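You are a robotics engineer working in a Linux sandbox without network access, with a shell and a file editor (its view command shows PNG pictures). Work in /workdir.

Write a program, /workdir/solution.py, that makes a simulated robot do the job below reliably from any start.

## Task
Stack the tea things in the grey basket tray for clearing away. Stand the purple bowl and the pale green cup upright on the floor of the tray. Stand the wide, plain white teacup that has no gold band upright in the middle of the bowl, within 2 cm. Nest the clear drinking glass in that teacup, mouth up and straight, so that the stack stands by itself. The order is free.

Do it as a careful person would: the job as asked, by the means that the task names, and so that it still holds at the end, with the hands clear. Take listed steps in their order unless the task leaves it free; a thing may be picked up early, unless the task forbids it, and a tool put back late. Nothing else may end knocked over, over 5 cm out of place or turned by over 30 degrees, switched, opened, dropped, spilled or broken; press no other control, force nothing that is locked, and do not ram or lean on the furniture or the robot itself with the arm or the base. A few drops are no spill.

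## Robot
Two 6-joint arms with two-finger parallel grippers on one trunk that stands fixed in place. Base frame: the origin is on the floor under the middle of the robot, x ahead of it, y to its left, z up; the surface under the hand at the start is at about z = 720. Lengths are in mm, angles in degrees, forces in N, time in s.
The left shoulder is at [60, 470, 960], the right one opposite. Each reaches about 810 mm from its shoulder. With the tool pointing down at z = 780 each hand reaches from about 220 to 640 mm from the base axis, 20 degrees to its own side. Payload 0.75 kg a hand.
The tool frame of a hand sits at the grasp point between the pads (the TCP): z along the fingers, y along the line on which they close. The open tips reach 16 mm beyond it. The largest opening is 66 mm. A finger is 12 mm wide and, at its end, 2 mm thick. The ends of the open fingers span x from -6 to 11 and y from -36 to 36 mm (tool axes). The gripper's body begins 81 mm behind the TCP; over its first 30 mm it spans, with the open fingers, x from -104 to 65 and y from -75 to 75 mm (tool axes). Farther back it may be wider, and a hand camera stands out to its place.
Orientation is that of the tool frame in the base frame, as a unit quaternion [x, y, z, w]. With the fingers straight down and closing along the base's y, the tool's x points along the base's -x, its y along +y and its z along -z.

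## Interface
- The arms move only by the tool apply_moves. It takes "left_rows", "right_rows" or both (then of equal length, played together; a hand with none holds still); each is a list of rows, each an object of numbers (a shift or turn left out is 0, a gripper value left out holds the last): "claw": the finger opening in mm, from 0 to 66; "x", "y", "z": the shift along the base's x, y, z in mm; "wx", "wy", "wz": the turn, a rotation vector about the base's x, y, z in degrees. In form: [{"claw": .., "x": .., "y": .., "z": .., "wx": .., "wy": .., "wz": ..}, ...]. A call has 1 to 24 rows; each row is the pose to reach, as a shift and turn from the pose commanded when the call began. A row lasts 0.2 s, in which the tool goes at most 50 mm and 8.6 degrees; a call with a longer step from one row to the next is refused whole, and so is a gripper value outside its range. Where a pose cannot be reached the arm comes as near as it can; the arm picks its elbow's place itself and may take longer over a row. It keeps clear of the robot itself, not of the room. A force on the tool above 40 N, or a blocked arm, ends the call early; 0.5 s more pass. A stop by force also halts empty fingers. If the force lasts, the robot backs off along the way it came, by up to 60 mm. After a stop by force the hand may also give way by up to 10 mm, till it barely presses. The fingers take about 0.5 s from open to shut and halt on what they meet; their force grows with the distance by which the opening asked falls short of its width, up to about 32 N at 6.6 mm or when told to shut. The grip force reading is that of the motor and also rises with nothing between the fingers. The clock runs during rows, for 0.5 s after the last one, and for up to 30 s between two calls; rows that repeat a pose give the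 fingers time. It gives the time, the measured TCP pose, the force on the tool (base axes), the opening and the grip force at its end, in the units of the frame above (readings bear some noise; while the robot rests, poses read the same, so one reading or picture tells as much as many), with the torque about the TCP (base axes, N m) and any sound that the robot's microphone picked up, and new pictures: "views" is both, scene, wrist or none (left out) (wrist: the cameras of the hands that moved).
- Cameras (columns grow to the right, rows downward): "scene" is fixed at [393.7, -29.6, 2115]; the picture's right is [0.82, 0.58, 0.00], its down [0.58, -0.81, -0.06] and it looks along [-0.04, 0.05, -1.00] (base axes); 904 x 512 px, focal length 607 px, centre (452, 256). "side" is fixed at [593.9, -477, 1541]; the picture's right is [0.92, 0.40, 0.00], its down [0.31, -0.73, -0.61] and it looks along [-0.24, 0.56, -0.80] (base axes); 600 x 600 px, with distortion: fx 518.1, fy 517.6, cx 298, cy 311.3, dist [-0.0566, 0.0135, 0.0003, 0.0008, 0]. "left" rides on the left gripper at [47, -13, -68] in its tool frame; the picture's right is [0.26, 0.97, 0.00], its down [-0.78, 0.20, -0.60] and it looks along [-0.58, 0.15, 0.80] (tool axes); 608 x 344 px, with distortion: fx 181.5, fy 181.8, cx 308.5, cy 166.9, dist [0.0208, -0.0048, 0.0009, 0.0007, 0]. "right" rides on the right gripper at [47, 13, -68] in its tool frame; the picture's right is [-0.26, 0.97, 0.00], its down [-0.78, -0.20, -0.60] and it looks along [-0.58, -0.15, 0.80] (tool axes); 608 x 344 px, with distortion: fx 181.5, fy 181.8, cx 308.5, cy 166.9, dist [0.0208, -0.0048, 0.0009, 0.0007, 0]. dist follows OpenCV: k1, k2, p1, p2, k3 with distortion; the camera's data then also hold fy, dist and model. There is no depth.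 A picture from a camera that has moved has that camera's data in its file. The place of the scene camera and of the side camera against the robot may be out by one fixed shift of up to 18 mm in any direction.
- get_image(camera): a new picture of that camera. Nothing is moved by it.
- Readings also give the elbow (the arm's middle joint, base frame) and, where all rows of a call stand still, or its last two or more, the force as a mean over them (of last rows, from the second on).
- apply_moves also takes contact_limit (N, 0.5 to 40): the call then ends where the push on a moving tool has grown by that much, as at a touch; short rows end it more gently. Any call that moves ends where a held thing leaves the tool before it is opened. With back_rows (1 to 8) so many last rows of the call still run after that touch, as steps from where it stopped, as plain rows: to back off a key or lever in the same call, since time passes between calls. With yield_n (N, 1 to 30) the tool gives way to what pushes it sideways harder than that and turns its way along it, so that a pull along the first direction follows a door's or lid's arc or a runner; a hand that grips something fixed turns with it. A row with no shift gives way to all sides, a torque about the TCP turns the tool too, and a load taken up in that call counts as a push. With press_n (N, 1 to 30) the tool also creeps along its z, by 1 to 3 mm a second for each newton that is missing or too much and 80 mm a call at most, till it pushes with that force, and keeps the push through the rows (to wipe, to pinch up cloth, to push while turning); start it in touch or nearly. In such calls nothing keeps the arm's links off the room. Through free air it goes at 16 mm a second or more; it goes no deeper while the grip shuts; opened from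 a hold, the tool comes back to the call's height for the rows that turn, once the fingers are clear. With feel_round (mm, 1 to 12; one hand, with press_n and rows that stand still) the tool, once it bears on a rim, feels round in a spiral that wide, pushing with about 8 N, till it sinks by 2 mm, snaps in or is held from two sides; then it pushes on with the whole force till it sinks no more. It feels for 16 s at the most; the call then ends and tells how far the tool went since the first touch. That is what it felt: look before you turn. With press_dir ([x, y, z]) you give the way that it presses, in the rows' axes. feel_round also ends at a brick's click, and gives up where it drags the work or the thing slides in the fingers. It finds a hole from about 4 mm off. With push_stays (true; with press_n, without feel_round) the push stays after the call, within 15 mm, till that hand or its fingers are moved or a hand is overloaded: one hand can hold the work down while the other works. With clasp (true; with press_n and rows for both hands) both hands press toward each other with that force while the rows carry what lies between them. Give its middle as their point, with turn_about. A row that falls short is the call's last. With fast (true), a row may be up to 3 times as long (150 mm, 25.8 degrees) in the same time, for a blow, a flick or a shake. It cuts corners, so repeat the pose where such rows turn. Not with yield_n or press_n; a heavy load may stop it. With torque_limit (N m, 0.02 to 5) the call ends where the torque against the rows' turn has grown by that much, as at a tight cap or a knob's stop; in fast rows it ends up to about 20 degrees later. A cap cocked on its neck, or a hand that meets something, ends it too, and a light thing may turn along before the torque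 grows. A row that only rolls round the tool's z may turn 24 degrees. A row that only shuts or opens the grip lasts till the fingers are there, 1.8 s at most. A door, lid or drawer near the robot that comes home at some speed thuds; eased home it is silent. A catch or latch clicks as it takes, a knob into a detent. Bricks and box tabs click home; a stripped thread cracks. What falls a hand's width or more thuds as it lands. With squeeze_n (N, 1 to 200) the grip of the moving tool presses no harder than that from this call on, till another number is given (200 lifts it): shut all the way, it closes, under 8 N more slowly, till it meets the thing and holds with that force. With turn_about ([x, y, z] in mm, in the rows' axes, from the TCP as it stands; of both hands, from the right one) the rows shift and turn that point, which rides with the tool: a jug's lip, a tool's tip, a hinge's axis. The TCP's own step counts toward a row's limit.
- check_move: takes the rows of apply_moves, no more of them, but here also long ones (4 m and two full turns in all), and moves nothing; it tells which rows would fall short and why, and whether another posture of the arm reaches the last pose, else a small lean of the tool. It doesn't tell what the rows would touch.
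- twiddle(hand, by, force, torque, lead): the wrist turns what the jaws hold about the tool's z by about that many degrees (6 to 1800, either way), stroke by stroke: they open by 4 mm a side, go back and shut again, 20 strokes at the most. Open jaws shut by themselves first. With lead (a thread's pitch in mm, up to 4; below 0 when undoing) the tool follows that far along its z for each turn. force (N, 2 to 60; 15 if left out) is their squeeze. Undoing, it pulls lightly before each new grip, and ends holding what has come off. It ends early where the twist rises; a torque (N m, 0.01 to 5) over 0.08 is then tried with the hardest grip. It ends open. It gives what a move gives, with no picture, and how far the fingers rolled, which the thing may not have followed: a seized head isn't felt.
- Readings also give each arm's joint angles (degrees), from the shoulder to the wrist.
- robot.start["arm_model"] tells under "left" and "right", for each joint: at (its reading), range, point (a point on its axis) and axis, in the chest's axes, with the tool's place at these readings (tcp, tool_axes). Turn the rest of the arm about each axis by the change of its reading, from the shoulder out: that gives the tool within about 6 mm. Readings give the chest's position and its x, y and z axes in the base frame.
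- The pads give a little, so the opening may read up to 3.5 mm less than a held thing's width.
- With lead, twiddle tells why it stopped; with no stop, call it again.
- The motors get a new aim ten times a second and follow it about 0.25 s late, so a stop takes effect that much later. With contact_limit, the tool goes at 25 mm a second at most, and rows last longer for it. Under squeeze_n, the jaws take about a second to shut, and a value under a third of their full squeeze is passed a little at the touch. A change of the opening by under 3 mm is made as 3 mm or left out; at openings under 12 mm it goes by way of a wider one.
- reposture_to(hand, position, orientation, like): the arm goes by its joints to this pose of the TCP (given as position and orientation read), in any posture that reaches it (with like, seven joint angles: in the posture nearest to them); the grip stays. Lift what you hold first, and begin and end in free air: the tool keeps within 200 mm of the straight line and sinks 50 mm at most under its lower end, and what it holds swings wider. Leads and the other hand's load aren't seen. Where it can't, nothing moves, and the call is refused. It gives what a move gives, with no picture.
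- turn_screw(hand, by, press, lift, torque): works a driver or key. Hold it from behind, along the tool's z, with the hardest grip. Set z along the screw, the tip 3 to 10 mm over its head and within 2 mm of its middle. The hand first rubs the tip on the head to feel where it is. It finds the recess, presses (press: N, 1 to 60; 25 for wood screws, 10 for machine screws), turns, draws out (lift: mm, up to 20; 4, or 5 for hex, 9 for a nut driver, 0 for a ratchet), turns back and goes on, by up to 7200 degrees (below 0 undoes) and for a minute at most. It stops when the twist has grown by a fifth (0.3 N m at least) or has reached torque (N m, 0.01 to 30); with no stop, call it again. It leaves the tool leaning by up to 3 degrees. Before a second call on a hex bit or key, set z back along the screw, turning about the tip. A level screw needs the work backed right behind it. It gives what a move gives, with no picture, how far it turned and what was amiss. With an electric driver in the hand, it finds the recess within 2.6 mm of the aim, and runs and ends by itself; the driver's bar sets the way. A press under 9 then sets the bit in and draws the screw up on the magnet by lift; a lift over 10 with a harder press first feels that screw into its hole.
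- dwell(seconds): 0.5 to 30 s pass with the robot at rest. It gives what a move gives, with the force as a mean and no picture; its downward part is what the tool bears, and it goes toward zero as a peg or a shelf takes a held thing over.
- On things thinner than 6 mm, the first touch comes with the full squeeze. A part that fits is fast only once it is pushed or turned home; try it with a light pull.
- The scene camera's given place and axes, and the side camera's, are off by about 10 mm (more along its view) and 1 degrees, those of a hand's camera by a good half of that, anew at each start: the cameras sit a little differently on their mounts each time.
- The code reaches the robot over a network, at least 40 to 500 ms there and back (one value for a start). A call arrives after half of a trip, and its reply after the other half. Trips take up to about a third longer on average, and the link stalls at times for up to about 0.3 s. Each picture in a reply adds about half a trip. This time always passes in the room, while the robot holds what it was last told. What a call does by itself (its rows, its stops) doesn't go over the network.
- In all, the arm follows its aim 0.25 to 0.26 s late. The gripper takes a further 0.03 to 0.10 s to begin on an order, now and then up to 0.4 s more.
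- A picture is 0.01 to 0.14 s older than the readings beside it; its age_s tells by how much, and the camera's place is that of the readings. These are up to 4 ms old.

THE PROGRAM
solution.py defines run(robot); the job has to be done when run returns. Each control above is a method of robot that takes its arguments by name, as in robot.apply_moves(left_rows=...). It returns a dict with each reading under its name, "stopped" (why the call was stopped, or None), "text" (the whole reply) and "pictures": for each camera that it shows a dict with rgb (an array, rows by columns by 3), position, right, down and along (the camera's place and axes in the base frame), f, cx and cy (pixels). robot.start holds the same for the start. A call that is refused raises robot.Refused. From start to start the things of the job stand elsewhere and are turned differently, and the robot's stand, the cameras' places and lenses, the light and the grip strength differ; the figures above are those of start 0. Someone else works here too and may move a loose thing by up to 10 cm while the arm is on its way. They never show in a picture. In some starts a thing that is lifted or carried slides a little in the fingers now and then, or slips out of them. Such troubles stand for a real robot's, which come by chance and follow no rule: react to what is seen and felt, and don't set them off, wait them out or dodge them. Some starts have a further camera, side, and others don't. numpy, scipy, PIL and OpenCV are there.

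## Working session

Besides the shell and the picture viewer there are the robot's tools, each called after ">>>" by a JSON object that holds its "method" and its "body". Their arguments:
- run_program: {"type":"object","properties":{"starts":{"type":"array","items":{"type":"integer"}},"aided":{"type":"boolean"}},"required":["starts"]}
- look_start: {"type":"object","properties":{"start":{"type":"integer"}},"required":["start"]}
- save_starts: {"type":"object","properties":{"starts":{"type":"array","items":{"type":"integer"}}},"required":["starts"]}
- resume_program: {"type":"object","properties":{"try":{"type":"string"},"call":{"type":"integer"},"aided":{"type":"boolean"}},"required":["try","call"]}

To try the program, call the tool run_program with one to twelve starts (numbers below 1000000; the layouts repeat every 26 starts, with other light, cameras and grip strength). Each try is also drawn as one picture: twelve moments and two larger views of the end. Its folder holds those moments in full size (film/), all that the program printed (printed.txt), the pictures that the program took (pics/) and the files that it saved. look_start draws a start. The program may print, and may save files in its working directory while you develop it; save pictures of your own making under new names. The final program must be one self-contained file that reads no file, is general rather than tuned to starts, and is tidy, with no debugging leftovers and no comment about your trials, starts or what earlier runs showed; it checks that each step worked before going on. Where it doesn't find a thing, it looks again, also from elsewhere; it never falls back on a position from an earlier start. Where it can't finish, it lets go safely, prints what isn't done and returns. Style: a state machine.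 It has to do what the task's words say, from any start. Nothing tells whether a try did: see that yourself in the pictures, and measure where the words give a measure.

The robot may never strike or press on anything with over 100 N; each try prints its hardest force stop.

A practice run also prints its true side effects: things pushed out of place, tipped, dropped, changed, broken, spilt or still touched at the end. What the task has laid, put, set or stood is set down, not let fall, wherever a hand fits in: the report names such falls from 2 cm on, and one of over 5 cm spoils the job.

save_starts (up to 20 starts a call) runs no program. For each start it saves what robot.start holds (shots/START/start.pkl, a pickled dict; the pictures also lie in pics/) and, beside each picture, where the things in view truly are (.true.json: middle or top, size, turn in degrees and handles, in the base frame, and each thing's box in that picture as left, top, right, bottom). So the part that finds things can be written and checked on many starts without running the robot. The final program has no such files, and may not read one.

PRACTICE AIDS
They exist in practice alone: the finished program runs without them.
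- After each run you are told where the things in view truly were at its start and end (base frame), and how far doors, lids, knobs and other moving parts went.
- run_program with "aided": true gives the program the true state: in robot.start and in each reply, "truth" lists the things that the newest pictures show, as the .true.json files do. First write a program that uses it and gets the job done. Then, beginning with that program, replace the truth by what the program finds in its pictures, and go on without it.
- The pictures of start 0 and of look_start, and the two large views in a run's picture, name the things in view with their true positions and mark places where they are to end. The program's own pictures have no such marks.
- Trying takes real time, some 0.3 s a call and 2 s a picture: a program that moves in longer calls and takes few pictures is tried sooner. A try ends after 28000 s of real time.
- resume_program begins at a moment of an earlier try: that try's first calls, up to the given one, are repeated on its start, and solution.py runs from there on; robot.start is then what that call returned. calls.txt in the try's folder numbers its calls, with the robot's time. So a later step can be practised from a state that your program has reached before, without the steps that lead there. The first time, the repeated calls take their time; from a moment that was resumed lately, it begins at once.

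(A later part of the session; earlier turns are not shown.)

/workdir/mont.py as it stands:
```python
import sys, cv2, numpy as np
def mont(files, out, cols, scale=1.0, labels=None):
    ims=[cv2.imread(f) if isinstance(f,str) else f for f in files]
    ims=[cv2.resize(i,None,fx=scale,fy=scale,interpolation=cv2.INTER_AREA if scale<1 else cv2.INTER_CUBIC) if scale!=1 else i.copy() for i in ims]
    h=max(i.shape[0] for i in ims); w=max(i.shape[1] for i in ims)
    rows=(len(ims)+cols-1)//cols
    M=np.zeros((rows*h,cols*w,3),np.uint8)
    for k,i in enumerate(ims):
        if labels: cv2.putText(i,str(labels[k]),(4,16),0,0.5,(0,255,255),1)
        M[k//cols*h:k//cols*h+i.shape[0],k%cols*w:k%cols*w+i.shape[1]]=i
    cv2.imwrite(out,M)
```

>>> {"method": "run_program", "body": {"starts": [26,27,28,29,30,31,32,33,34,35,36,37], "aided": true}}

```text
start 26: the program ran to its end; ended at 293 s after 149 calls; force stops 0; side effects: none; picture: runs/014_start26/film.png
truly, at the start (base frame, mm): purple plastic bowl middle [323.0, 320.0, 760.0], turned -24.0 degrees; grey basket tray top [441.0, -38.0, 723.0], turned -91.0 degrees; gold-banded cup middle [435.0, -304.0, 755.0], turned -90.0 degrees; teacup middle [520.0, 178.0, 751.0], turned -90.0 degrees; purple tub top [323.0, 320.0, 724.0], turned -24.0 degrees; drinking glass middle [320.0, -290.0, 774.0], turned -90.0 degrees; teacup top [520.0, 190.0, 727.0], turned -90.0 degrees; grey basket tray middle [441.0, -38.0, 754.0], turned -91.0 degrees; paper napkin middle [627.0, 353.0, 725.0], its own corners [[582.0, 407.0, 724.0], [599.0, 290.0, 725.0], [672.0, 300.0, 725.0], [656.0, 417.0, 725.0]], 100% lying open; paper napkin middle [630.0, 357.0, 724.0], its own corners [[587.0, 411.0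, 724.0], [599.0, 294.0, 724.0], [673.0, 302.0, 724.0], [661.0, 419.0, 724.0]], 100% lying open; paper napkin middle [636.0, 349.0, 724.0], its own corners [[600.0, 408.0, 724.0], [599.0, 290.0, 724.0], [673.0, 290.0, 724.0], [673.0, 408.0, 724.0]], 100% lying open; small paper scrap middle [654.0, -73.0, 721.0], its own corners [[649.0, -62.0, 721.0], [649.0, -84.0, 721.0], [659.0, -84.0, 721.0], [659.0, -62.0, 720.0]], 100% lying open
truly, at the end (base frame, mm): purple plastic bowl middle [382.0, -16.0, 763.0], turned 22.0 degrees; grey basket tray top [441.0, -38.0, 723.0], turned -91.0 degrees; gold-banded cup middle [522.0, -97.0, 758.0], turned 3.0 degrees; teacup middle [378.0, -22.0, 758.0], turned -134.0 degrees; purple tub top [382.0, -16.0, 727.0], turned 22.0 degrees; drinking glass middle [387.0, -13.0, 793.0], turned 48.0 degrees; teacup top [387.0, -14.0, 734.0], turned -134.0 degrees; pink tea box lid middle [520.0, -455.0, 765.0], turned 25.0 degrees; left zip lip middle [231.0, -645.0, 723.0], turned -86.0 degrees; pink tea box middle [520.0, -455.0, 743.0], turned 25.0 degrees; clear zip bag middle [298.0, -700.0, 727.0]; middle zip lip middle [235.0, -705.0, 723.0], turned -86.0 degrees; pink sugar box lid middle [565.0, -550.0, 765.0], turned 28.0 degrees; pink sugar box middle [565.0, -550.0, 743.0], turned 28.0 degrees; right zip lip middle [239.0, -764.0, 723.0], turned -86.0 degrees
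truly, parts that move: bag clip catch turns from 0 (shut) to 35 (open) degrees: -0 at the start, -0 to -0 on the way, -0 at the end; bag clip arm turns from 0 (shut) to 70 (open) degrees: 0 at the start, 0 to 0 on the way, 0 at the end

start 27: the program ran to its end; ended at 314 s after 162 calls; force stops 0; side effects: none; picture: runs/014_start27/film.png
truly, at the start (base frame, mm): purple plastic bowl middle [329.0, 299.0, 760.0], turned 62.0 degrees; grey basket tray top [440.0, 0.0, 723.0], turned -90.0 degrees; gold-banded cup middle [435.0, -254.0, 755.0], turned -90.0 degrees; teacup middle [520.0, 228.0, 751.0], turned -90.0 degrees; purple tub top [329.0, 299.0, 724.0], turned 62.0 degrees; drinking glass middle [320.0, -240.0, 774.0], turned -90.0 degrees; teacup top [520.0, 240.0, 727.0], turned -90.0 degrees; grey basket tray middle [440.0, 0.0, 754.0], turned -90.0 degrees; pink tea box lid middle [520.0, -405.0, 765.0], turned 25.0 degrees; small paper scrap middle [654.0, -23.0, 721.0], its own corners [[649.0, -12.0, 721.0], [649.0, -34.0, 721.0], [659.0, -34.0, 721.0], [659.0, -12.0, 720.0]], 100% lying open; pink tea box middle [520.0, -405.0, 743.0], turned 25.0 degrees; black napkin holder middle [675.0, -335.0, 757.0], turned -140.0 degrees; gold-banded cup middle [750.0, -214.0, 755.0], turned -90.0 degrees; pink sugar box lid middle [565.0, -500.0, 765.0], turned 28.0 degrees
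truly, at the end (base frame, mm): purple plastic bowl middle [375.0, -1.0, 763.0], turned 75.0 degrees; grey basket tray top [440.0, 0.0, 723.0], turned -90.0 degrees; gold-banded cup middle [528.0, -53.0, 758.0], turned 17.0 degrees; teacup middle [373.0, -8.0, 758.0], turned -117.0 degrees; purple tub top [375.0, -1.0, 727.0], turned 75.0 degrees; drinking glass middle [378.0, 3.0, 793.0], turned 44.0 degrees; teacup top [378.0, 2.0, 734.0], turned -117.0 degrees; left zip lip middle [231.0, -595.0, 723.0], turned -86.0 degrees; pink tea box lid middle [520.0, -405.0, 765.0], turned 25.0 degrees; clear zip bag middle [298.0, -650.0, 727.0]; middle zip lip middle [235.0, -655.0, 723.0], turned -86.0 degrees; pink tea box middle [520.0, -405.0, 743.0], turned 25.0 degrees; pink sugar box lid middle [565.0, -500.0, 765.0], turned 28.0 degrees; bag clip catch middle [505.0, -572.0, 725.0], turned to -0.0 degrees (shut 0.0, open 35.0); bag clip arm middle [482.0, -614.0, 725.0], turned to 0.0 degrees (shut 0.0, open 70.0); right zip lip middle [239.0, -714.0, 723.0], turned -86.0 degrees
truly, parts that move: bag clip catch turns from 0 (shut) to 35 (open) degrees: -0 at the start, -0 to -0 on the way, -0 at the end; bag clip arm turns from 0 (shut) to 70 (open) degrees: 0 at the start, 0 to 0 on the way, 0 at the end
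approach: the purple bowl is not where it was

start 28: the program ran to its end; ended at 323 s after 151 calls; force stops 0; side effects: none; picture: runs/014_start28/film.png
truly, at the start (base frame, mm): purple plastic bowl middle [325.0, 306.0, 760.0], turned -28.0 degrees; grey basket tray top [440.0, 0.0, 723.0], turned -90.0 degrees; gold-banded cup middle [435.0, -254.0, 755.0], turned -90.0 degrees; teacup middle [520.0, 228.0, 751.0], turned -90.0 degrees; purple tub top [325.0, 306.0, 724.0], turned -28.0 degrees; drinking glass middle [320.0, -240.0, 774.0], turned -90.0 degrees; teacup top [520.0, 240.0, 727.0], turned -90.0 degrees; grey basket tray middle [440.0, 0.0, 754.0], turned -90.0 degrees
truly, at the end (base frame, mm): purple plastic bowl middle [377.0, -1.0, 763.0], turned 20.0 degrees; grey basket tray top [440.0, 0.0, 723.0], turned -90.0 degrees; gold-banded cup middle [526.0, -55.0, 758.0], turned 16.0 degrees; teacup middle [376.0, -8.0, 758.0], turned -119.0 degrees; purple tub top [377.0, -1.0, 727.0], turned 20.0 degrees; drinking glass middle [382.0, 3.0, 793.0], turned 42.0 degrees; teacup top [382.0, 3.0, 734.0], turned -119.0 degrees; left zip lip middle [231.0, -595.0, 723.0], turned -86.0 degrees; pink tea box lid middle [520.0, -405.0, 765.0], turned 25.0 degrees; clear zip bag middle [298.0, -650.0, 727.0]; middle zip lip middle [235.0, -655.0, 723.0], turned -86.0 degrees; pink tea box middle [520.0, -405.0, 743.0], turned 25.0 degrees; pink sugar box lid middle [565.0, -500.0, 765.0], turned 28.0 degrees; bag clip catch middle [505.0, -572.0, 725.0], turned to -0.0 degrees (shut 0.0, open 35.0); bag clip arm middle [482.0, -614.0, 725.0], turned to 0.0 degrees (shut 0.0, open 70.0); right zip lip middle [239.0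, -714.0, 723.0], turned -86.0 degrees
truly, parts that move: bag clip catch turns from 0 (shut) to 35 (open) degrees: -0 at the start, -0 to -0 on the way, -0 at the end; bag clip arm turns from 0 (shut) to 70 (open) degrees: 0 at the start, 0 to 0 on the way, 0 at the end

start 29: the program ran to its end; ended at 285 s after 146 calls; force stops 0; side effects: none; picture: runs/014_start29/film.png
truly, at the start (base frame, mm): purple plastic bowl middle [340.0, 277.0, 760.0], turned -121.0 degrees; grey basket tray top [376.0, -15.0, 723.0], turned -94.0 degrees; gold-banded cup middle [435.0, -254.0, 755.0], turned -90.0 degrees; teacup middle [520.0, 228.0, 751.0], turned -90.0 degrees; purple tub top [340.0, 277.0, 724.0], turned -121.0 degrees; drinking glass middle [320.0, -240.0, 774.0], turned -90.0 degrees; teacup top [520.0, 240.0, 727.0], turned -90.0 degrees; grey basket tray middle [376.0, -15.0, 754.0], turned -94.0 degrees; small paper scrap middle [654.0, -23.0, 721.0], its own corners [[649.0, -12.0, 721.0], [649.0, -34.0, 721.0], [659.0, -34.0, 721.0], [659.0, -12.0, 720.0]], 100% lying open; pink tea box lid middle [520.0, -405.0, 765.0], turned 25.0 degrees
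truly, at the end (base frame, mm): purple plastic bowl middle [316.0, -8.0, 763.0], turned -103.0 degrees; grey basket tray top [376.0, -15.0, 723.0], turned -94.0 degrees; gold-banded cup middle [464.0, -80.0, 758.0], turned 3.0 degrees; teacup middle [313.0, -16.0, 758.0], turned -119.0 degrees; purple tub top [316.0, -8.0, 727.0], turned -103.0 degrees; drinking glass middle [320.0, -6.0, 793.0], turned -17.0 degrees; teacup top [319.0, -6.0, 734.0], turned -119.0 degrees; left zip lip middle [231.0, -595.0, 723.0], turned -86.0 degrees; clear zip bag middle [298.0, -650.0, 727.0]; pink tea box lid middle [520.0, -405.0, 765.0], turned 25.0 degrees; middle zip lip middle [235.0, -655.0, 723.0], turned -86.0 degrees; pink tea box middle [520.0, -405.0, 743.0], turned 25.0 degrees; pink sugar box lid middle [565.0, -500.0, 765.0], turned 28.0 degrees; right zip lip middle [239.0, -714.0, 723.0], turned -86.0 degrees; bag clip catch middle [505.0, -572.0, 725.0], turned to -0.0 degrees (shut 0.0, open 35.0); bag clip arm middle [482.0, -613.0, 725.0], turned to 0.0 degrees (shut 0.0, open 70.0)
truly, parts that move: bag clip catch turns from 0 (shut) to 35 (open) degrees: -0 at the start, -0 to -0 on the way, -0 at the end; bag clip arm turns from 0 (shut) to 70 (open) degrees: 0 at the start, 0 to 0 on the way, 0 at the end

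start 30: the program ran to its end; ended at 297 s after 148 calls; force stops 0; side effects: none; picture: runs/014_start30/film.png
truly, at the start (base frame, mm): purple plastic bowl middle [314.0, 345.0, 760.0], turned -143.0 degrees; grey basket tray top [413.0, -83.0, 723.0], turned 82.0 degrees; gold-banded cup middle [435.0, -304.0, 755.0], turned -90.0 degrees; teacup middle [520.0, 178.0, 751.0], turned -90.0 degrees; purple tub top [314.0, 345.0, 724.0], turned -143.0 degrees; drinking glass middle [320.0, -290.0, 774.0], turned -90.0 degrees; teacup top [520.0, 190.0, 727.0], turned -90.0 degrees; grey basket tray middle [413.0, -83.0, 754.0], turned 82.0 degrees; paper napkin middle [627.0, 353.0, 725.0], its own corners [[582.0, 407.0, 724.0], [599.0, 290.0, 725.0], [672.0, 300.0, 725.0], [656.0, 417.0, 725.0]], 100% lying open; paper napkin middle [630.0, 357.0, 724.0], its own corners [[587.0, 411.0, 724.0], [599.0, 294.0, 724.0], [673.0, 302.0, 724.0], [661.0, 419.0, 724.0]], 100% lying open; paper napkin middle [636.0, 349.0, 724.0], its own corners [[600.0, 408.0, 724.0], [599.0, 290.0, 724.0], [673.0, 290.0, 724.0], [673.0, 408.0, 724.0]], 100% lying open; small paper scrap middle [654.0, -73.0, 721.0], its own corners [[649.0, -62.0, 721.0], [649.0, -84.0, 721.0], [659.0, -84.0, 721.0], [659.0, -62.0, 720.0]], 100% lying open
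truly, at the end (base frame, mm): purple plastic bowl middle [354.0, -54.0, 763.0], turned -21.0 degrees; grey basket tray top [413.0, -83.0, 723.0], turned 82.0 degrees; gold-banded cup middle [489.0, -152.0, 758.0], turned -33.0 degrees; teacup middle [348.0, -58.0, 758.0], turned -135.0 degrees; purple tub top [354.0, -54.0, 727.0], turned -21.0 degrees; drinking glass middle [356.0, -49.0, 793.0], turned 16.0 degrees; teacup top [357.0, -50.0, 734.0], turned -135.0 degrees; pink tea box lid middle [520.0, -455.0, 765.0], turned 25.0 degrees; left zip lip middle [231.0, -645.0, 723.0], turned -86.0 degrees; pink tea box middle [520.0, -455.0, 743.0], turned 25.0 degrees; clear zip bag middle [298.0, -700.0, 727.0]; middle zip lip middle [235.0, -705.0, 723.0], turned -86.0 degrees; pink sugar box lid middle [565.0, -550.0, 765.0], turned 28.0 degrees; bag clip catch middle [505.0, -622.0, 725.0], turned to -0.0 degrees (shut 0.0, open 35.0); pink sugar box middle [565.0, -550.0, 743.0], turned 28.0 degrees; bag clip arm middle [482.0, -664.0, 725.0], turned to 0.0 degrees (shut 0.0, open 70.0)
truly, parts that move: bag clip catch turns from 0 (shut) to 35 (open) degrees: -0 at the start, -0 to -0 on the way, -0 at the end; bag clip arm turns from 0 (shut) to 70 (open) degrees: 0 at the start, 0 to 0 on the way, 0 at the end

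start 31: the program ran to its end; ended at 337 s after 149 calls; force stops 0; side effects: none; picture: runs/014_start31/film.png
truly, at the start (base frame, mm): purple plastic bowl middle [324.0, 354.0, 760.0], turned 135.0 degrees; grey basket tray top [448.0, -22.0, 723.0], turned -79.0 degrees; gold-banded cup middle [435.0, -254.0, 755.0], turned -90.0 degrees; teacup middle [520.0, 228.0, 751.0], turned -90.0 degrees; purple tub top [324.0, 354.0, 724.0], turned 135.0 degrees; drinking glass middle [320.0, -240.0, 774.0], turned -90.0 degrees; teacup top [520.0, 240.0, 727.0], turned -90.0 degrees; grey basket tray middle [448.0, -22.0, 754.0], turned -79.0 degrees; small paper scrap middle [654.0, -23.0, 721.0], its own corners [[649.0, -12.0, 721.0], [649.0, -34.0, 721.0], [659.0, -34.0, 721.0], [659.0, -12.0, 720.0]], 100% lying open; pink tea box lid middle [520.0, -405.0, 765.0], turned 25.0 degrees; pink tea box middle [520.0, -405.0, 743.0], turned 25.0 degrees
truly, at the end (base frame, mm): purple plastic bowl middle [380.0, -11.0, 763.0], turned -164.0 degrees; grey basket tray top [448.0, -22.0, 723.0], turned -79.0 degrees; gold-banded cup middle [529.0, -63.0, 758.0], turned 17.0 degrees; teacup middle [377.0, -19.0, 758.0], turned -116.0 degrees; purple tub top [380.0, -11.0, 727.0], turned -164.0 degrees; drinking glass middle [383.0, -8.0, 793.0], turned 37.0 degrees; teacup top [382.0, -8.0, 734.0], turned -116.0 degrees; left zip lip middle [231.0, -595.0, 723.0], turned -86.0 degrees; pink tea box lid middle [520.0, -405.0, 765.0], turned 25.0 degrees; clear zip bag middle [298.0, -650.0, 727.0]; middle zip lip middle [235.0, -655.0, 723.0], turned -86.0 degrees; pink tea box middle [520.0, -405.0, 743.0], turned 25.0 degrees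; pink sugar box lid middle [565.0, -500.0, 765.0], turned 28.0 degrees; bag clip arm middle [482.0, -613.0, 725.0], turned to 0.0 degrees (shut 0.0, open 70.0); right zip lip middle [239.0, -714.0, 723.0], turned -86.0 degrees; yellow bag clip middle [483.0, -619.0, 725.0], turned 62.0 degrees
truly, parts that move: bag clip catch turns from 0 (shut) to 35 (open) degrees: -0 at the start, -0 to -0 on the way, -0 at the end; bag clip arm turns from 0 (shut) to 70 (open) degrees: 0 at the start, 0 to 0 on the way, 0 at the end

start 32: the program ran to its end; ended at 294 s after 154 calls; force stops 0; side effects: none; picture: runs/014_start32/film.png
truly, at the start (base frame, mm): purple plastic bowl middle [340.0, 282.0, 760.0], turned 152.0 degrees; grey basket tray top [467.0, -19.0, 723.0], turned -91.0 degrees; gold-banded cup middle [435.0, -254.0, 755.0], turned -90.0 degrees; teacup middle [520.0, 228.0, 751.0], turned -90.0 degrees; purple tub top [340.0, 282.0, 724.0], turned 152.0 degrees; drinking glass middle [320.0, -240.0, 774.0], turned -90.0 degrees; teacup top [520.0, 240.0, 727.0], turned -90.0 degrees; grey basket tray middle [467.0, -19.0, 754.0], turned -91.0 degrees
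truly, at the end (base frame, mm): purple plastic bowl middle [402.0, -2.0, 763.0], turned -180.0 degrees; grey basket tray top [467.0, -19.0, 723.0], turned -91.0 degrees; gold-banded cup middle [540.0, -71.0, 758.0], turned 28.0 degrees; teacup middle [396.0, -9.0, 758.0], turned -134.0 degrees; purple tub top [402.0, -2.0, 727.0], turned -180.0 degrees; drinking glass middle [405.0, 0.0, 793.0], turned 45.0 degrees; teacup top [405.0, -1.0, 734.0], turned -134.0 degrees; left zip lip middle [231.0, -595.0, 723.0], turned -86.0 degrees; clear zip bag middle [298.0, -650.0, 727.0]; pink tea box lid middle [520.0, -405.0, 765.0], turned 25.0 degrees; middle zip lip middle [235.0, -655.0, 723.0], turned -86.0 degrees; pink tea box middle [520.0, -405.0, 743.0], turned 25.0 degrees; pink sugar box lid middle [565.0, -500.0, 765.0], turned 28.0 degrees; bag clip catch middle [505.0, -572.0, 725.0], turned to -0.0 degrees (shut 0.0, open 35.0); right zip lip middle [239.0, -714.0, 723.0], turned -86.0 degrees; bag clip arm middle [482.0, -614.0, 725.0], turned to 0.0 degrees (shut 0.0, open 70.0)
truly, parts that move: bag clip catch turns from 0 (shut) to 35 (open) degrees: -0 at the start, -0 to -0 on the way, -0 at the end; bag clip arm turns from 0 (shut) to 70 (open) degrees: 0 at the start, 0 to 0 on the way, 0 at the end
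approach: the pale green cup is not where it was

start 33: the program ran to its end; ended at 332 s after 161 calls; force stops 0; side effects: none; picture: runs/014_start33/film.png
truly, at the start (base frame, mm): purple plastic bowl middle [319.0, 280.0, 760.0], turned -168.0 degrees; grey basket tray top [453.0, -52.0, 723.0], turned 93.0 degrees; gold-banded cup middle [435.0, -304.0, 755.0], turned -90.0 degrees; teacup middle [520.0, 178.0, 751.0], turned -90.0 degrees; purple tub top [319.0, 280.0, 724.0], turned -168.0 degrees; drinking glass middle [320.0, -290.0, 774.0], turned -90.0 degrees; teacup top [520.0, 190.0, 727.0], turned -90.0 degrees; grey basket tray middle [453.0, -52.0, 754.0], turned 93.0 degrees; paper napkin middle [627.0, 353.0, 725.0], its own corners [[582.0, 407.0, 724.0], [599.0, 290.0, 725.0], [672.0, 300.0, 725.0], [656.0, 417.0, 725.0]], 100% lying open; paper napkin middle [636.0, 349.0, 724.0], its own corners [[600.0, 408.0, 724.0], [599.0, 290.0, 724.0], [673.0, 290.0, 724.0], [673.0, 408.0, 724.0]], 100% lying open; small paper scrap middle [654.0, -73.0, 721.0], its own corners [[649.0, -62.0, 721.0], [649.0, -84.0, 721.0], [659.0, -84.0, 721.0], [659.0, -62.0, 720.0]], 100% lying open
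truly, at the end (base frame, mm): purple plastic bowl middle [392.0, -23.0, 763.0], turned 20.0 degrees; grey basket tray top [453.0, -52.0, 723.0], turned 93.0 degrees; gold-banded cup middle [532.0, -107.0, 758.0], turned 4.0 degrees; teacup middle [388.0, -30.0, 758.0], turned -136.0 degrees; purple tub top [392.0, -23.0, 727.0], turned 20.0 degrees; drinking glass middle [396.0, -22.0, 793.0], turned 33.0 degrees; teacup top [397.0, -22.0, 734.0], turned -136.0 degrees; pink tea box lid middle [520.0, -455.0, 765.0], turned 25.0 degrees; left zip lip middle [231.0, -645.0, 723.0], turned -86.0 degrees; pink tea box middle [520.0, -455.0, 743.0], turned 25.0 degrees; clear zip bag middle [298.0, -700.0, 727.0]; middle zip lip middle [235.0, -705.0, 723.0], turned -86.0 degrees; pink sugar box lid middle [565.0, -550.0, 765.0], turned 28.0 degrees; pink sugar box middle [565.0, -550.0, 743.0], turned 28.0 degrees; bag clip arm middle [482.0, -664.0, 725.0], turned to 0.0 degrees (shut 0.0, open 70.0); yellow bag clip middle [483.0, -669.0, 725.0], turned 62.0 degrees
truly, parts that move: bag clip catch turns from 0 (shut) to 35 (open) degrees: -0 at the start, -0 to -0 on the way, -0 at the end; bag clip arm turns from 0 (shut) to 70 (open) degrees: 0 at the start, 0 to 0 on the way, 0 at the end
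approach: the purple bowl is not where it was

start 34: the program ran to its end; ended at 292 s after 157 calls; force stops 0; side effects: none; picture: runs/014_start34/film.png
truly, at the start (base frame, mm): purple plastic bowl middle [364.0, 344.0, 760.0], turned 4.0 degrees; grey basket tray top [400.0, 2.0, 723.0], turned 88.0 degrees; gold-banded cup middle [435.0, -254.0, 755.0], turned -90.0 degrees; teacup middle [520.0, 228.0, 751.0], turned -90.0 degrees; purple tub top [364.0, 344.0, 724.0], turned 4.0 degrees; drinking glass middle [320.0, -240.0, 774.0], turned -90.0 degrees; teacup top [520.0, 240.0, 727.0], turned -90.0 degrees; grey basket tray middle [400.0, 2.0, 754.0], turned 88.0 degrees; paper napkin middle [627.0, 404.0, 725.0], its own corners [[582.0, 457.0, 724.0], [599.0, 340.0, 725.0], [672.0, 350.0, 725.0], [656.0, 467.0, 725.0]], 100% lying open; paper napkin middle [630.0, 407.0, 724.0], its own corners [[587.0, 462.0, 724.0], [599.0, 344.0, 724.0], [673.0, 352.0, 724.0], [660.0, 469.0, 724.0]], 100% lying open; paper napkin middle [636.0, 399.0, 724.0], its own corners [[599.0, 458.0, 724.0], [599.0, 340.0, 724.0], [673.0, 340.0, 724.0], [673.0, 458.0, 724.0]], 100% lying open; pink tea box lid middle [520.0, -405.0, 765.0], turned 25.0 degrees; small paper scrap middle [654.0, -23.0, 721.0], its own corners [[649.0, -12.0, 721.0], [649.0, -34.0, 721.0], [659.0, -34.0, 721.0], [659.0, -12.0, 720.0]], 100% lying open; pink tea box middle [520.0, -405.0, 743.0], turned 25.0 degrees
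truly, at the end (base frame, mm): purple plastic bowl middle [342.0, 3.0, 763.0], turned 19.0 degrees; grey basket tray top [400.0, 2.0, 723.0], turned 88.0 degrees; gold-banded cup middle [485.0, -68.0, 758.0], turned -40.0 degrees; teacup middle [340.0, -6.0, 758.0], turned -119.0 degrees; purple tub top [342.0, 3.0, 727.0], turned 19.0 degrees; drinking glass middle [345.0, 5.0, 793.0], turned 28.0 degrees; teacup top [346.0, 4.0, 734.0], turned -119.0 degrees; left zip lip middle [231.0, -595.0, 723.0], turned -86.0 degrees; clear zip bag middle [298.0, -650.0, 727.0]; pink tea box lid middle [520.0, -405.0, 765.0], turned 25.0 degrees; middle zip lip middle [235.0, -655.0, 723.0], turned -86.0 degrees; pink tea box middle [520.0, -405.0, 743.0], turned 25.0 degrees; pink sugar box lid middle [565.0, -500.0, 765.0], turned 28.0 degrees; right zip lip middle [239.0, -714.0, 723.0], turned -86.0 degrees; bag clip arm middle [482.0, -613.0, 725.0], turned to 0.0 degrees (shut 0.0, open 70.0); yellow bag clip middle [483.0, -619.0, 725.0], turned 62.0 degrees
truly, parts that move: bag clip catch turns from 0 (shut) to 35 (open) degrees: -0 at the start, -0 to -0 on the way, -0 at the end; bag clip arm turns from 0 (shut) to 70 (open) degrees: 0 at the start, 0 to 0 on the way, 0 at the end
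approach: the pale green cup is not where it was

start 35: the program ran to its end; ended at 311 s after 149 calls; force stops 0; side effects: none; picture: runs/014_start35/film.png
truly, at the start (base frame, mm): purple plastic bowl middle [321.0, 372.0, 760.0], turned 56.0 degrees; grey basket tray top [460.0, -11.0, 723.0], turned -90.0 degrees; gold-banded cup middle [435.0, -254.0, 755.0], turned -90.0 degrees; teacup middle [520.0, 228.0, 751.0], turned -90.0 degrees; purple tub top [321.0, 372.0, 724.0], turned 56.0 degrees; drinking glass middle [320.0, -240.0, 774.0], turned -90.0 degrees; teacup top [520.0, 240.0, 727.0], turned -90.0 degrees; grey basket tray middle [460.0, -11.0, 754.0], turned -90.0 degrees
truly, at the end (base frame, mm): purple plastic bowl middle [396.0, 0.0, 763.0], turned 117.0 degrees; grey basket tray top [460.0, -11.0, 723.0], turned -90.0 degrees; gold-banded cup middle [533.0, -70.0, 758.0], turned 27.0 degrees; teacup middle [391.0, -7.0, 758.0], turned -118.0 degrees; purple tub top [396.0, 0.0, 727.0], turned 117.0 degrees; drinking glass middle [397.0, 5.0, 793.0], turned 56.0 degrees; teacup top [397.0, 4.0, 734.0], turned -118.0 degrees; left zip lip middle [231.0, -595.0, 723.0], turned -86.0 degrees; clear zip bag middle [298.0, -650.0, 727.0]; pink tea box lid middle [520.0, -405.0, 765.0], turned 25.0 degrees; middle zip lip middle [235.0, -655.0, 723.0], turned -86.0 degrees; pink tea box middle [520.0, -405.0, 743.0], turned 25.0 degrees; pink sugar box lid middle [565.0, -500.0, 765.0], turned 28.0 degrees; bag clip catch middle [505.0, -572.0, 725.0], turned to -0.0 degrees (shut 0.0, open 35.0); bag clip arm middle [482.0, -613.0, 725.0], turned to 0.0 degrees (shut 0.0, open 70.0); right zip lip middle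 [239.0, -714.0, 723.0], turned -86.0 degrees
truly, parts that move: bag clip catch turns from 0 (shut) to 35 (open) degrees: -0 at the start, -0 to -0 on the way, -0 at the end; bag clip arm turns from 0 (shut) to 70 (open) degrees: 0 at the start, 0 to 0 on the way, 0 at the end

start 36: the program ran to its end; ended at 293 s after 160 calls; force stops 0; side effects: none; picture: runs/014_start36/film.png
truly, at the start (base frame, mm): purple plastic bowl middle [338.0, 367.0, 760.0], turned 134.0 degrees; grey basket tray top [417.0, -38.0, 723.0], turned -92.0 degrees; gold-banded cup middle [435.0, -254.0, 755.0], turned -90.0 degrees; teacup middle [520.0, 228.0, 751.0], turned -90.0 degrees; purple tub top [338.0, 367.0, 724.0], turned 134.0 degrees; drinking glass middle [320.0, -240.0, 774.0], turned -90.0 degrees; teacup top [520.0, 240.0, 727.0], turned -90.0 degrees; grey basket tray middle [417.0, -38.0, 754.0], turned -92.0 degrees; small paper scrap middle [654.0, -23.0, 721.0], its own corners [[649.0, -12.0, 721.0], [649.0, -34.0, 721.0], [659.0, -34.0, 721.0], [659.0, -12.0, 720.0]], 100% lying open
truly, at the end (base frame, mm): purple plastic bowl middle [357.0, -15.0, 763.0], turned 163.0 degrees; grey basket tray top [417.0, -38.0, 723.0], turned -92.0 degrees; gold-banded cup middle [495.0, -102.0, 758.0], turned -17.0 degrees; teacup middle [354.0, -19.0, 758.0], turned -118.0 degrees; purple tub top [357.0, -15.0, 727.0], turned 163.0 degrees; drinking glass middle [360.0, -8.0, 793.0], turned 31.0 degrees; teacup top [360.0, -9.0, 734.0], turned -118.0 degrees; left zip lip middle [231.0, -595.0, 723.0], turned -86.0 degrees; clear zip bag middle [298.0, -650.0, 727.0]; pink tea box lid middle [520.0, -405.0, 765.0], turned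 25.0 degrees; middle zip lip middle [235.0, -655.0, 723.0], turned -86.0 degrees; pink tea box middle [520.0, -405.0, 743.0], turned 25.0 degrees; pink sugar box lid middle [565.0, -500.0, 765.0], turned 28.0 degrees; right zip lip middle [239.0, -714.0, 723.0], turned -86.0 degrees; bag clip arm middle [482.0, -613.0, 725.0], turned to 0.0 degrees (shut 0.0, open 70.0); yellow bag clip middle [483.0, -619.0, 725.0], turned 62.0 degrees
truly, parts that move: bag clip arm turns from 0 (shut) to 70 (open) degrees: 0 at the start, 0 to 0 on the way, 0 at the end; bag clip catch turns from 0 (shut) to 35 (open) degrees: -0 at the start, -0 to -0 on the way, -0 at the end
approach: the pale green cup is not where it was

start 37: the program ran to its end; ended at 298 s after 146 calls; force stops 0; side effects: none; picture: runs/014_start37/film.png
truly, at the start (base frame, mm): purple plastic bowl middle [312.0, 281.0, 760.0], turned 32.0 degrees; grey basket tray top [410.0, -17.0, 723.0], turned 86.0 degrees; gold-banded cup middle [435.0, -254.0, 755.0], turned -90.0 degrees; teacup middle [520.0, 228.0, 751.0], turned -90.0 degrees; purple tub top [312.0, 281.0, 724.0], turned 32.0 degrees; drinking glass middle [320.0, -240.0, 774.0], turned -90.0 degrees; teacup top [520.0, 240.0, 727.0], turned -90.0 degrees; grey basket tray middle [410.0, -17.0, 754.0], turned 86.0 degrees; pink tea box lid middle [520.0, -405.0, 765.0], turned 25.0 degrees; small paper scrap middle [654.0, -23.0, 721.0], its own corners [[649.0, -12.0, 721.0], [649.0, -34.0, 721.0], [659.0, -34.0, 721.0], [659.0, -12.0, 720.0]], 100% lying open
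truly, at the end (base frame, mm): purple plastic bowl middle [350.0, -2.0, 763.0], turned 61.0 degrees; grey basket tray top [410.0, -17.0, 723.0], turned 86.0 degrees; gold-banded cup middle [496.0, -80.0, 758.0], turned 2.0 degrees; teacup middle [347.0, -9.0, 758.0], turned -118.0 degrees; purple tub top [350.0, -2.0, 727.0], turned 61.0 degrees; drinking glass middle [353.0, 2.0, 793.0], turned 31.0 degrees; teacup top [353.0, 1.0, 734.0], turned -118.0 degrees; left zip lip middle [231.0, -595.0, 723.0], turned -86.0 degrees; pink tea box lid middle [520.0, -405.0, 765.0], turned 25.0 degrees; clear zip bag middle [298.0, -650.0, 727.0]; middle zip lip middle [235.0, -655.0, 723.0], turned -86.0 degrees; pink tea box middle [520.0, -405.0, 743.0], turned 25.0 degrees; pink sugar box lid middle [565.0, -500.0, 765.0], turned 28.0 degrees; bag clip arm middle [482.0, -614.0, 725.0], turned to 0.0 degrees (shut 0.0, open 70.0); right zip lip middle [239.0, -714.0, 723.0], turned -86.0 degrees; yellow bag clip middle [483.0, -619.0, 725.0], turned 62.0 degrees
truly, parts that move: bag clip catch turns from 0 (shut) to 35 (open) degrees: -0 at the start, -0 to -0 on the way, -0 at the end; bag clip arm turns from 0 (shut) to 70 (open) degrees: 0 at the start, 0 to 0 on the way, 0 at the end
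```

```bash
cd /workdir && python3 st.py 014 v
```

```text
##### 014_start26 calls 149  rms [1.3 1.1 1.4] z -4..4 elb 47.0 F 35 pitch ['-0', '0', '0', '18']
   carry 134  held glass [-3.1  0.4 -1.7 -0.1  1.1 -0.5] [383.5 -12.5 821.7  -0.2  -0.2 134.7] TRUE [387. -14. 822.] tilt 1 yaw 47.0
   lower 139  held glass [-1.3 -3.2 -0.3 -1.3  0.5 -1.1] [385.  -13.5 770.6   0.5  -1.2 134.1] TRUE [386. -16. 770.] tilt 1 yaw 47.0
    53  at bowl [380.5 -15.1 722.7  -0.2   0.   45. ] TRUE [381. -15. 723.] tilt 0 yaw 22.0
    83  at cup [507.1 -96.5 723.2  -0.   -0.    0.1] TRUE [507.5 -97.8 723. ] tilt 0 yaw 3.0
   114  at teacup [ 383.8  -11.8  727.2    0.1   -0.1 -135.3] TRUE [386.7 -13.  727. ] tilt 0 yaw -134.0
   145  at glass [382.3  -9.4 736.1   0.9   0.8 135.1] TRUE [387. -13. 738.] tilt 1 yaw 48.0
##### 014_start27 calls 162  rms [1.2 1.  1.6] z -5..4 elb 44.0 F 32 pitch ['0', '18', '0', '0']
     3  locate tray 1 False [0. 0. 0. 0. 0. 0.] TRUE [440.   0. 720.] tilt 0 yaw -90.0
     4  locate tray 1 False [0. 0. 0. 0. 0. 0.] TRUE [440.   0. 720.] tilt 0 yaw -90.0
    35 !! TROUBLE approach the purple bowl is not where it was
    65  at bowl [370.6  -1.4 722.5  -0.2  -0.1  15. ] TRUE [374.  -1. 723.] tilt 0 yaw 75.0
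    97  at cup [512.2 -56.3 723.8   0.1  -0.   14.9] TRUE [514.1 -57.2 723. ] tilt 0 yaw 17.0
   128  at teacup [ 375.3    4.7  727.5    0.1   -0.2 -120. ] TRUE [378.9   4.  727. ] tilt 0 yaw -118.0
   158  at glass [376.8   3.8 737.5  -0.2  -1.  134.8] TRUE [378.   3. 738.] tilt 1 yaw 44.0
##### 014_start28 calls 151  rms [1.3 1.4 1.9] z -7..7 elb 43.0 F 32 pitch ['-0', '18', '0', '0']
     3  locate tray 1 False [0. 0. 0. 0. 0. 0.] TRUE [440.   0. 720.] tilt 0 yaw -90.0
     4  locate tray 1 False [0. 0. 0. 0. 0. 0.] TRUE [440.   0. 720.] tilt 0 yaw -90.0
    57  at bowl [375.5  -2.9 722.4  -0.2  -0.   45.5] TRUE [376.  -1. 723.] tilt 0 yaw 20.0
    87  at cup [511.7 -60.9 723.8   0.1  -0.   15.4] TRUE [511.1 -59.  723. ] tilt 0 yaw 16.0
   117  at teacup [ 379.3    2.2  727.3    0.    -0.2 -120.1] TRUE [380.9   4.  727. ] tilt 0 yaw -118.0
   147  at glass [382.4   2.8 737.4   0.7  -0.7 134.5] TRUE [382.   3. 738.] tilt 0 yaw 42.0
##### 014_start29 calls 146  rms [1.4 0.9 1.5] z -6..4 elb 46.0 F 28 pitch ['0', '0', '0', '0']
    53  at bowl [317.9  -6.8 722.9  -0.1   0.   15.2] TRUE [316.  -8. 723.] tilt 0 yaw -103.0
    83  at cup [451.2 -78.9 723.7  -0.1   0.    0.2] TRUE [449.5 -80.8 723. ] tilt 0 yaw 3.0
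   113  at teacup [ 321.9   -3.1  727.9    0.    -0.2 -120. ] TRUE [322.1  -4.1 727. ] tilt 0 yaw -119.0
   142  at glass [322.   -2.9 736.7   1.2   0.9  75. ] TRUE [320.  -6. 737.] tilt 2 yaw -17.0
##### 014_start30 calls 148  rms [1.2 1.1 1.9] z -5..8 elb 45.0 F 34 pitch ['0', '-0', '0', '18']
    53  at bowl [355.8 -55.  722.9   0.   -0.  120.2] TRUE [354. -53. 723.] tilt 0 yaw -21.0
    84  at cup [ 480.4 -146.   723.9    0.    -0.1  -29.6] TRUE [ 476.8 -144.1  723. ] tilt 0 yaw -33.0
   114  at teacup [ 359.1  -51.   727.1    0.    -0.2 -135. ] TRUE [357.8 -49.2 727. ] tilt 0 yaw -135.0
   144  at glass [361.3 -45.9 737.    1.7  -1.  105.1] TRUE [356. -49. 738.] tilt 0 yaw 16.0
##### 014_start31 calls 149  rms [1.3 1.  1.5] z -4..3 elb 48.0 F 31 pitch ['0', '0', '0', '0']
   carry  43  held bowl [ 0.6 -0.2  3.9  0.2  0.9  0.4] [371.9  -7.  813.   -0.5   0.6  60.1] TRUE [380. -10. 812.] tilt 1 yaw -164.0
   carry 103  held teacup [-5.2 -2.9 -7.3 -3.3  4.3  0.5] [ 374.5    2.2  814.7    5.3    0.8 -119.7] TRUE [383.7  -1.9 806. ] tilt 6 yaw -117.0
   lower 105  held teacup [-0.4 -0.7 -4.5 -0.9  0.5  0.3] [ 375.7   -5.3  809.4    0.5    0.4 -119.6] TRUE [383.7  -6.9 808. ] tilt 2 yaw -117.0
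    53  at bowl [371.6  -8.8 722.9  -0.3  -0.   60.1] TRUE [380. -12. 723.] tilt 0 yaw -164.0
    83  at cup [507.3 -64.7 723.7  -0.1  -0.1  15.2] TRUE [515.1 -67.2 723. ] tilt 0 yaw 17.0
   113  at teacup [ 374.5   -5.1  727.9   -0.1   -0.1 -120. ] TRUE [384.7  -6.9 727. ] tilt 0 yaw -117.0
   145  at glass [373.8  -5.5 738.2  -0.2  -0.1 120.1] TRUE [383.  -8. 738.] tilt 1 yaw 37.0
##### 014_start32 calls 154  rms [1.2 1.  1.6] z -4..4 elb 41.0 F 32 pitch ['0', '18', '0', '0']
    60 !! TROUBLE approach the pale green cup is not where it was
   carry  80  held cup [-1.1  3.1  1.1  3.   0.2 -1.3] [526.1 -76.  823.9   2.8   1.7  28.9] TRUE [528.  -80.4 822. ] tilt 3 yaw 26.0
    51  at bowl [401.6  -1.3 722.9  -0.2  -0.1  30. ] TRUE [401.  -2. 723.] tilt 0 yaw -180.0
    90  at cup [527.3 -77.2 724.    0.1  -0.1  29.8] TRUE [527.2 -77.8 723. ] tilt 0 yaw 28.0
   120  at teacup [ 404.6    1.5  727.8    0.    -0.2 -135.1] TRUE [405.7   1.  727. ] tilt 0 yaw -134.0
   150  at glass [405.5   1.5 737.7  -0.4  -0.2 135.2] TRUE [405.   0. 738.] tilt 1 yaw 45.0
##### 014_start33 calls 161  rms [1.5 1.3 2. ] z -7..4 elb 36.0 F 32 pitch ['0', '0', '0', '18']
    30 !! TROUBLE approach the purple bowl is not where it was
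   lower  59  held bowl [ 4.   5.3  0.1 -0.7  1.1 -4.7] [384.  -27.8 732.3   0.9  -1.  175.4] TRUE [386. -26. 732.] tilt 0 yaw 16.0
    64  at bowl [394.2 -21.3 722.7  -0.1  -0.2 179.8] TRUE [392. -23. 723.] tilt 0 yaw 20.0
    94  at cup [ 522.4 -105.8  723.3   -0.     0.    29.8] TRUE [ 517.5 -108.   723. ] tilt 0 yaw 4.0
   126  at teacup [ 399.8  -19.3  728.1    0.    -0.3 -135. ] TRUE [397.  -21.3 727. ] tilt 0 yaw -136.0
   157  at glass [402.4 -15.8 736.2   2.2  -1.3 119.7] TRUE [396. -22. 738.] tilt 1 yaw 33.0
##### 014_start34 calls 157  rms [1.2 0.9 1.5] z -4..4 elb 45.0 F 34 pitch ['0', '-0', '0', '0']
     3  locate tray 1 False [0. 0. 0. 0. 0. 0.] TRUE [400.   2. 720.] tilt 0 yaw 88.0
    62 !! TROUBLE approach the pale green cup is not where it was
    53  at bowl [344.2   1.  722.7  -0.2  -0.   14.9] TRUE [342.   3. 723.] tilt 0 yaw 19.0
    93  at cup [477.2 -61.4 723.3  -0.   -0.  -44.9] TRUE [473.9 -58.7 723. ] tilt 0 yaw -40.0
   123  at teacup [ 347.9    4.   727.3    0.1   -0.1 -120.2] TRUE [346.1   5.9 727. ] tilt 0 yaw -119.0
   153  at glass [347.4   5.7 736.1   0.1   0.2 120.2] TRUE [345.   5. 738.] tilt 1 yaw 28.0
##### 014_start35 calls 149  rms [1.3 0.8 1.2] z -3..3 elb 41.0 F 30 pitch ['0', '18', '0', '0']
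   lower  75  held cup [ 3.8 -4.  -0.5 -3.7 -3.2 -0.5] [523.3 -76.4 794.8  -2.   -4.3  29.4] TRUE [521.  -78.4 790. ] tilt 5 yaw 26.0
   carry 135  held glass [-3.1  1.3 -4.3  1.7  2.   1.9] [397.6  -1.6 816.5  -3.1  -0.6 151.8] TRUE [397.  -2. 814.] tilt 3 yaw 57.0
   lower 141  held glass [ 3.6 -1.4  1.1 -0.8 -1.5  0.2] [393.8   8.2 749.8   1.4   0.6 150.5] TRUE [394.   2. 749.] tilt 1 yaw 56.0
    53  at bowl [395.1   2.1 722.8  -0.2  -0.1  60.2] TRUE [395.   0. 723.] tilt 0 yaw 117.0
    83  at cup [520.3 -73.2 723.9   0.1  -0.1  29.9] TRUE [520.1 -76.6 723. ] tilt 0 yaw 27.0
   115  at teacup [ 396.4    5.5  727.6    0.    -0.1 -120. ] TRUE [396.9   4.  727. ] tilt 0 yaw -118.0
   145  at glass [397.3   9.5 737.1   0.2   0.  150.1] TRUE [397.   5. 737.] tilt 1 yaw 56.0
##### 014_start36 calls 160  rms [1.  1.  1.2] z -2..5 elb 47.0 F 30 pitch ['-0', '-0', '0', '0']
    63 !! TROUBLE approach the pale green cup is not where it was
    51  at bowl [355.7 -10.4 723.5  -0.1   0.1  30. ] TRUE [356. -14. 723.] tilt 0 yaw 163.0
    95  at cup [482.6 -93.9 723.6  -0.1  -0.1 -14.9] TRUE [481.1 -97.8 723. ] tilt 0 yaw -17.0
   125  at teacup [ 358.6   -4.6  727.9   -0.    -0.2 -119.6] TRUE [359.9  -9.  727. ] tilt 0 yaw -118.0
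   156  at glass [361.8  -4.2 737.4  -0.2  -1.3 120. ] TRUE [360.  -8. 738.] tilt 1 yaw 31.0
##### 014_start37 calls 146  rms [1.2 0.9 1.5] z -5..6 elb 46.0 F 28 pitch ['-0', '0', '0', '0']
   carry  42  held bowl [ 1.4 -1.1  7.7 -0.7  0.8  0.5] [354.6  -0.9 817.   -1.    0.3  30.5] TRUE [352.  -1. 812.] tilt 2 yaw 62.0
   carry  72  held cup [ 1.5 -3.  -3.3 -2.  -0.8 -0.5] [479.  -84.1 819.2  -1.8  -0.7  -0.3] TRUE [477.5 -82.5 817. ] tilt 2 yaw 2.0
    52  at bowl [351.7  -2.5 722.9  -0.2  -0.   29.9] TRUE [350.  -2. 723.] tilt 0 yaw 61.0
    82  at cup [482.7 -81.6 723.3  -0.1  -0.   -0.4] TRUE [481.5 -80.5 723. ] tilt 0 yaw 2.0
   112  at teacup [ 353.1    1.6  728.     0.    -0.2 -119.8] TRUE [352.9   2.  727. ] tilt 0 yaw -118.0
   142  at glass [355.6   2.3 738.1  -0.   -0.7 119.8] TRUE [353.   2. 737.] tilt 1 yaw 31.0
```

```bash
cd /workdir && cat snap.py ov.py && for s in 27 28 34; do head -14 runs/014_start$s/trace.txt | cut -c1-170; done; for d in runs/014_*; do echo -n "$d "; ls $d/pics | grep -c side; done
```

```text
import pickle,glob,numpy as np,cv2
import lib as S
from lib import *
from mont import mont
np.set_printoptions(precision=1,suppress=True,linewidth=200,formatter={'float':lambda x:'%5.1f'%x})
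class R:
    def __init__(s,log): s.log=log; s.start=log[0][2]
    def get_image(s,camera): return s.log[s.i][2]
def snaps(pat,pick=lambda s:True):
    for d in sorted(glob.glob('/workdir/runs/%s*'%pat)):
        log=pickle.load(open(d+'/log.pkl','rb')); r=R(log); w=World(r)
        for s in pickle.load(open(d+'/snaps.pkl','rb')):
            if not pick(s): continue
            for k,sl in s['slot'].items(): assert w.belief.slot[k]==sl,k
            w.belief.restore((s['mean'],s['cov'])); w.known=set(s['known']); w.grey=dict(s['grey']); r.i=s['i']
            w.reply=[l[2] for l in log[:s['i']+1] if isinstance(l[2],dict) and 'left_joint angles' in l[2]][-1]
            s['run']=d.split('/')[-1]; s['rgb']=log[s['i']][2]['pictures'][s['camera']]['rgb']
            for k in ('held','grip'):
                if s[k] is not None: s[k]=Pose(*s[k])
            yield s,w,w.view(s['camera'])
def truepose(s,k):
    o=s['truth'][k]; return Pose(np.r_[o['centre'][:2],o['foot_top_z'][0]]-{'teacup':12.5,'cup':14.5}.get(k,0)*heading(o['yaw']),turn(UP*o['yaw']))
def draw(s,sets,sc=2,crop=None):
    im=((s['rgb'][...,::-1]/255.)**.7*255).astype(np.uint8); im=cv2.resize(im,None,fx=sc,fy=sc,interpolation=cv2.INTER_CUBIC)
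    for px,c in sets:
        for u,v in px: cv2.circle(im,(int((u+.5)*sc),int((v+.5)*sc)),1,c,-1)
    if crop is not None:
        u,v,w,h=crop; im=cv2.getRectSubPix(im,(int(w*sc),int(h*sc)),(float(u*sc),float(v*sc)))
    return im
import sys,pickle,glob,numpy as np,cv2
from mont import mont
d=sorted(glob.glob('/workdir/runs/%s*'%sys.argv[1]))[-1]; L=pickle.load(open(d+'/log.pkl','rb')); O=pickle.load(open(d+'/over.pkl','rb'))
cols=int(sys.argv[2]); sc=float(sys.argv[3]); ims=[]
for a in sys.argv[4:]:
    ks=[int(k) for k in a.split('+')]; i,c,_=O[ks[0]]
    im=((L[i][2]['pictures'][c]['rgb'][...,::-1]/255.)**.7*255).astype(np.uint8); im=cv2.resize(im,None,fx=sc,fy=sc,interpolation=cv2.INTER_CUBIC)
    for k in ks:
        for u,v,h in O[k][2]: cv2.circle(im,(int((u+.5)*sc),int((v+.5)*sc)),1,(0,255,0) if h else (0,0,255),-1)
    ims.append(im)
mont(ims,'/workdir/v/a.png',cols,1,sys.argv[4:])
  0 == survey None cpu 0
  1   move left [ 270.  450. 1040.] v 30 err [-0.3 -0.2 -2.9  0.1  0.3  0. ] F [11.  -1.6  2.8] w 66.0 elb 121 j6 6 
  2   move right [ 270. -450. 1040.] v 30 err [-0.3  0.6 -2.6 -0.2  0.1  0.2] F [12.3  3.2  3.9] w 66.0 elb 121 j6 6 
  3   fit#0 scene tray 220/0.53
  3   fit#1 scene tray 217/0.42
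  3   fit#2 scene tray 222/0.44
  3  locate tray 1 False [0. 0. 0. 0. 0. 0.] TRUE [440.   0. 720.] tilt 0 yaw -90.0
  4   fit#3 side tray 177/0.51
  4   fit#4 side tray 181/0.49
  4   fit#5 side tray 174/0.33
  4  locate tray 1 False [0. 0. 0. 0. 0. 0.] TRUE [440.   0. 720.] tilt 0 yaw -90.0
  5   move left [ 400.4  259.8 1002.2] v 30 err [ 1.3  0.1  0.2  0.  -0.4  0.1] F [-16.   10.   -6.3] w 52.0 elb 77 j6 0 
  7   move left [ 270.  450. 1040.] v 30 err [-0.8  0.6  0.4  0.   0.2 -0.2] F [11.6 -2.1  5.1] w 52.0 elb 120 j6 5 
  7   fit#6 left tray 101/0.80
  0 == survey None cpu 0
  1   move left [ 270.  450. 1040.] v 30 err [-1.2 -1.6 -1.1  0.2 -0.1  0.2] F [ 8.9 -3.2  6.3] w 65.9 elb 121 j6 6 
  2   move right [ 270. -450. 1040.] v 30 err [-2.7  1.1 -1.3 -0.2  0.  -0.2] F [11.3  2.8  3.8] w 65.9 elb 121 j6 6 
  3   fit#0 scene tray 160/0.48
  3   fit#1 scene tray 159/0.45
  3   fit#2 scene tray 161/0.46
  3  locate tray 1 False [0. 0. 0. 0. 0. 0.] TRUE [440.   0. 720.] tilt 0 yaw -90.0
  4   fit#3 side tray 173/0.51
  4   fit#4 side tray 126/0.21
  4   fit#5 side tray 125/0.32
  4  locate tray 1 False [0. 0. 0. 0. 0. 0.] TRUE [440.   0. 720.] tilt 0 yaw -90.0
  5   move left [ 400.4  259.8 1002.2] v 30 err [ 0.8  0.7 -3.4  0.3  0.5 -0.4] F [-16.6  11.4  -6.8] w 52.1 elb 77 j6 -0 
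  7   move left [ 270.  450. 1040.] v 30 err [ 1.5 -0.4  4.2  0.2 -0.2 -0.1] F [10.7 -3.3  4.6] w 52.1 elb 120 j6 6 
  7   fit#6 left tray 103/0.82
  0 == survey None cpu 0
  1   move left [ 270.  450. 1040.] v 30 err [-0.1 -0.5 -2.6  0.   0.3  0.1] F [11.4 -3.5  3.4] w 66.0 elb 121 j6 6 
  2   move right [ 270. -450. 1040.] v 30 err [-1.   1.4 -2.6 -0.1  0.  -0. ] F [11.4  1.7  3.9] w 66.0 elb 121 j6 6 
  3   fit#0 scene tray 149/0.50
  3   fit#1 scene tray 138/0.34
  3   fit#2 scene tray 145/0.19
  3  locate tray 1 False [0. 0. 0. 0. 0. 0.] TRUE [400.   2. 720.] tilt 0 yaw 88.0
  4   fit#3 side tray 167/0.88
  4  locate tray 1 True [396.4   8.3 720.    0.    0.1  88.3] TRUE [400.   2. 720.] tilt 0 yaw 88.0
  4 == calibrate None cpu 3
  5   move left [353.8  66.8 992. ] v 30 err [ 1.3  1.2 -0.3  0.1 -0.2 -0.1] F [-12.9  18.6  -6.8] w 52.0 elb 61 j6 -0 
  6   fit#4 left -1 39/0.72 1 39/0.79
  6   fit#5 left tray 107/1.00
  7   move left [371.9  35.  874.8] v 30 err [-0.5  0.4 -0.5  0.1  0.2  0.1] F [-15.3  23.6  -1.5] w 52.0 elb 48 j6 -34 
runs/014_start26 12
runs/014_start27 16
runs/014_start28 14
runs/014_start29 12
runs/014_start30 12
runs/014_start31 12
runs/014_start32 14
runs/014_start33 14
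runs/014_start34 16
runs/014_start35 12
runs/014_start36 14
runs/014_start37 12
```

```bash
cd /workdir && python3 ov.py 014_start27 2 1 0 3 && cp v/a.png v/b.png && python3 ov.py 014_start28 2 1 0 3 && python3 -c "
import cv2,numpy as np
a=cv2.imread('v/a.png');b=cv2.imread('v/b.png');cv2.imwrite('v/a.png',np.vstack([b,a]))"
```

```text
(no output)
```

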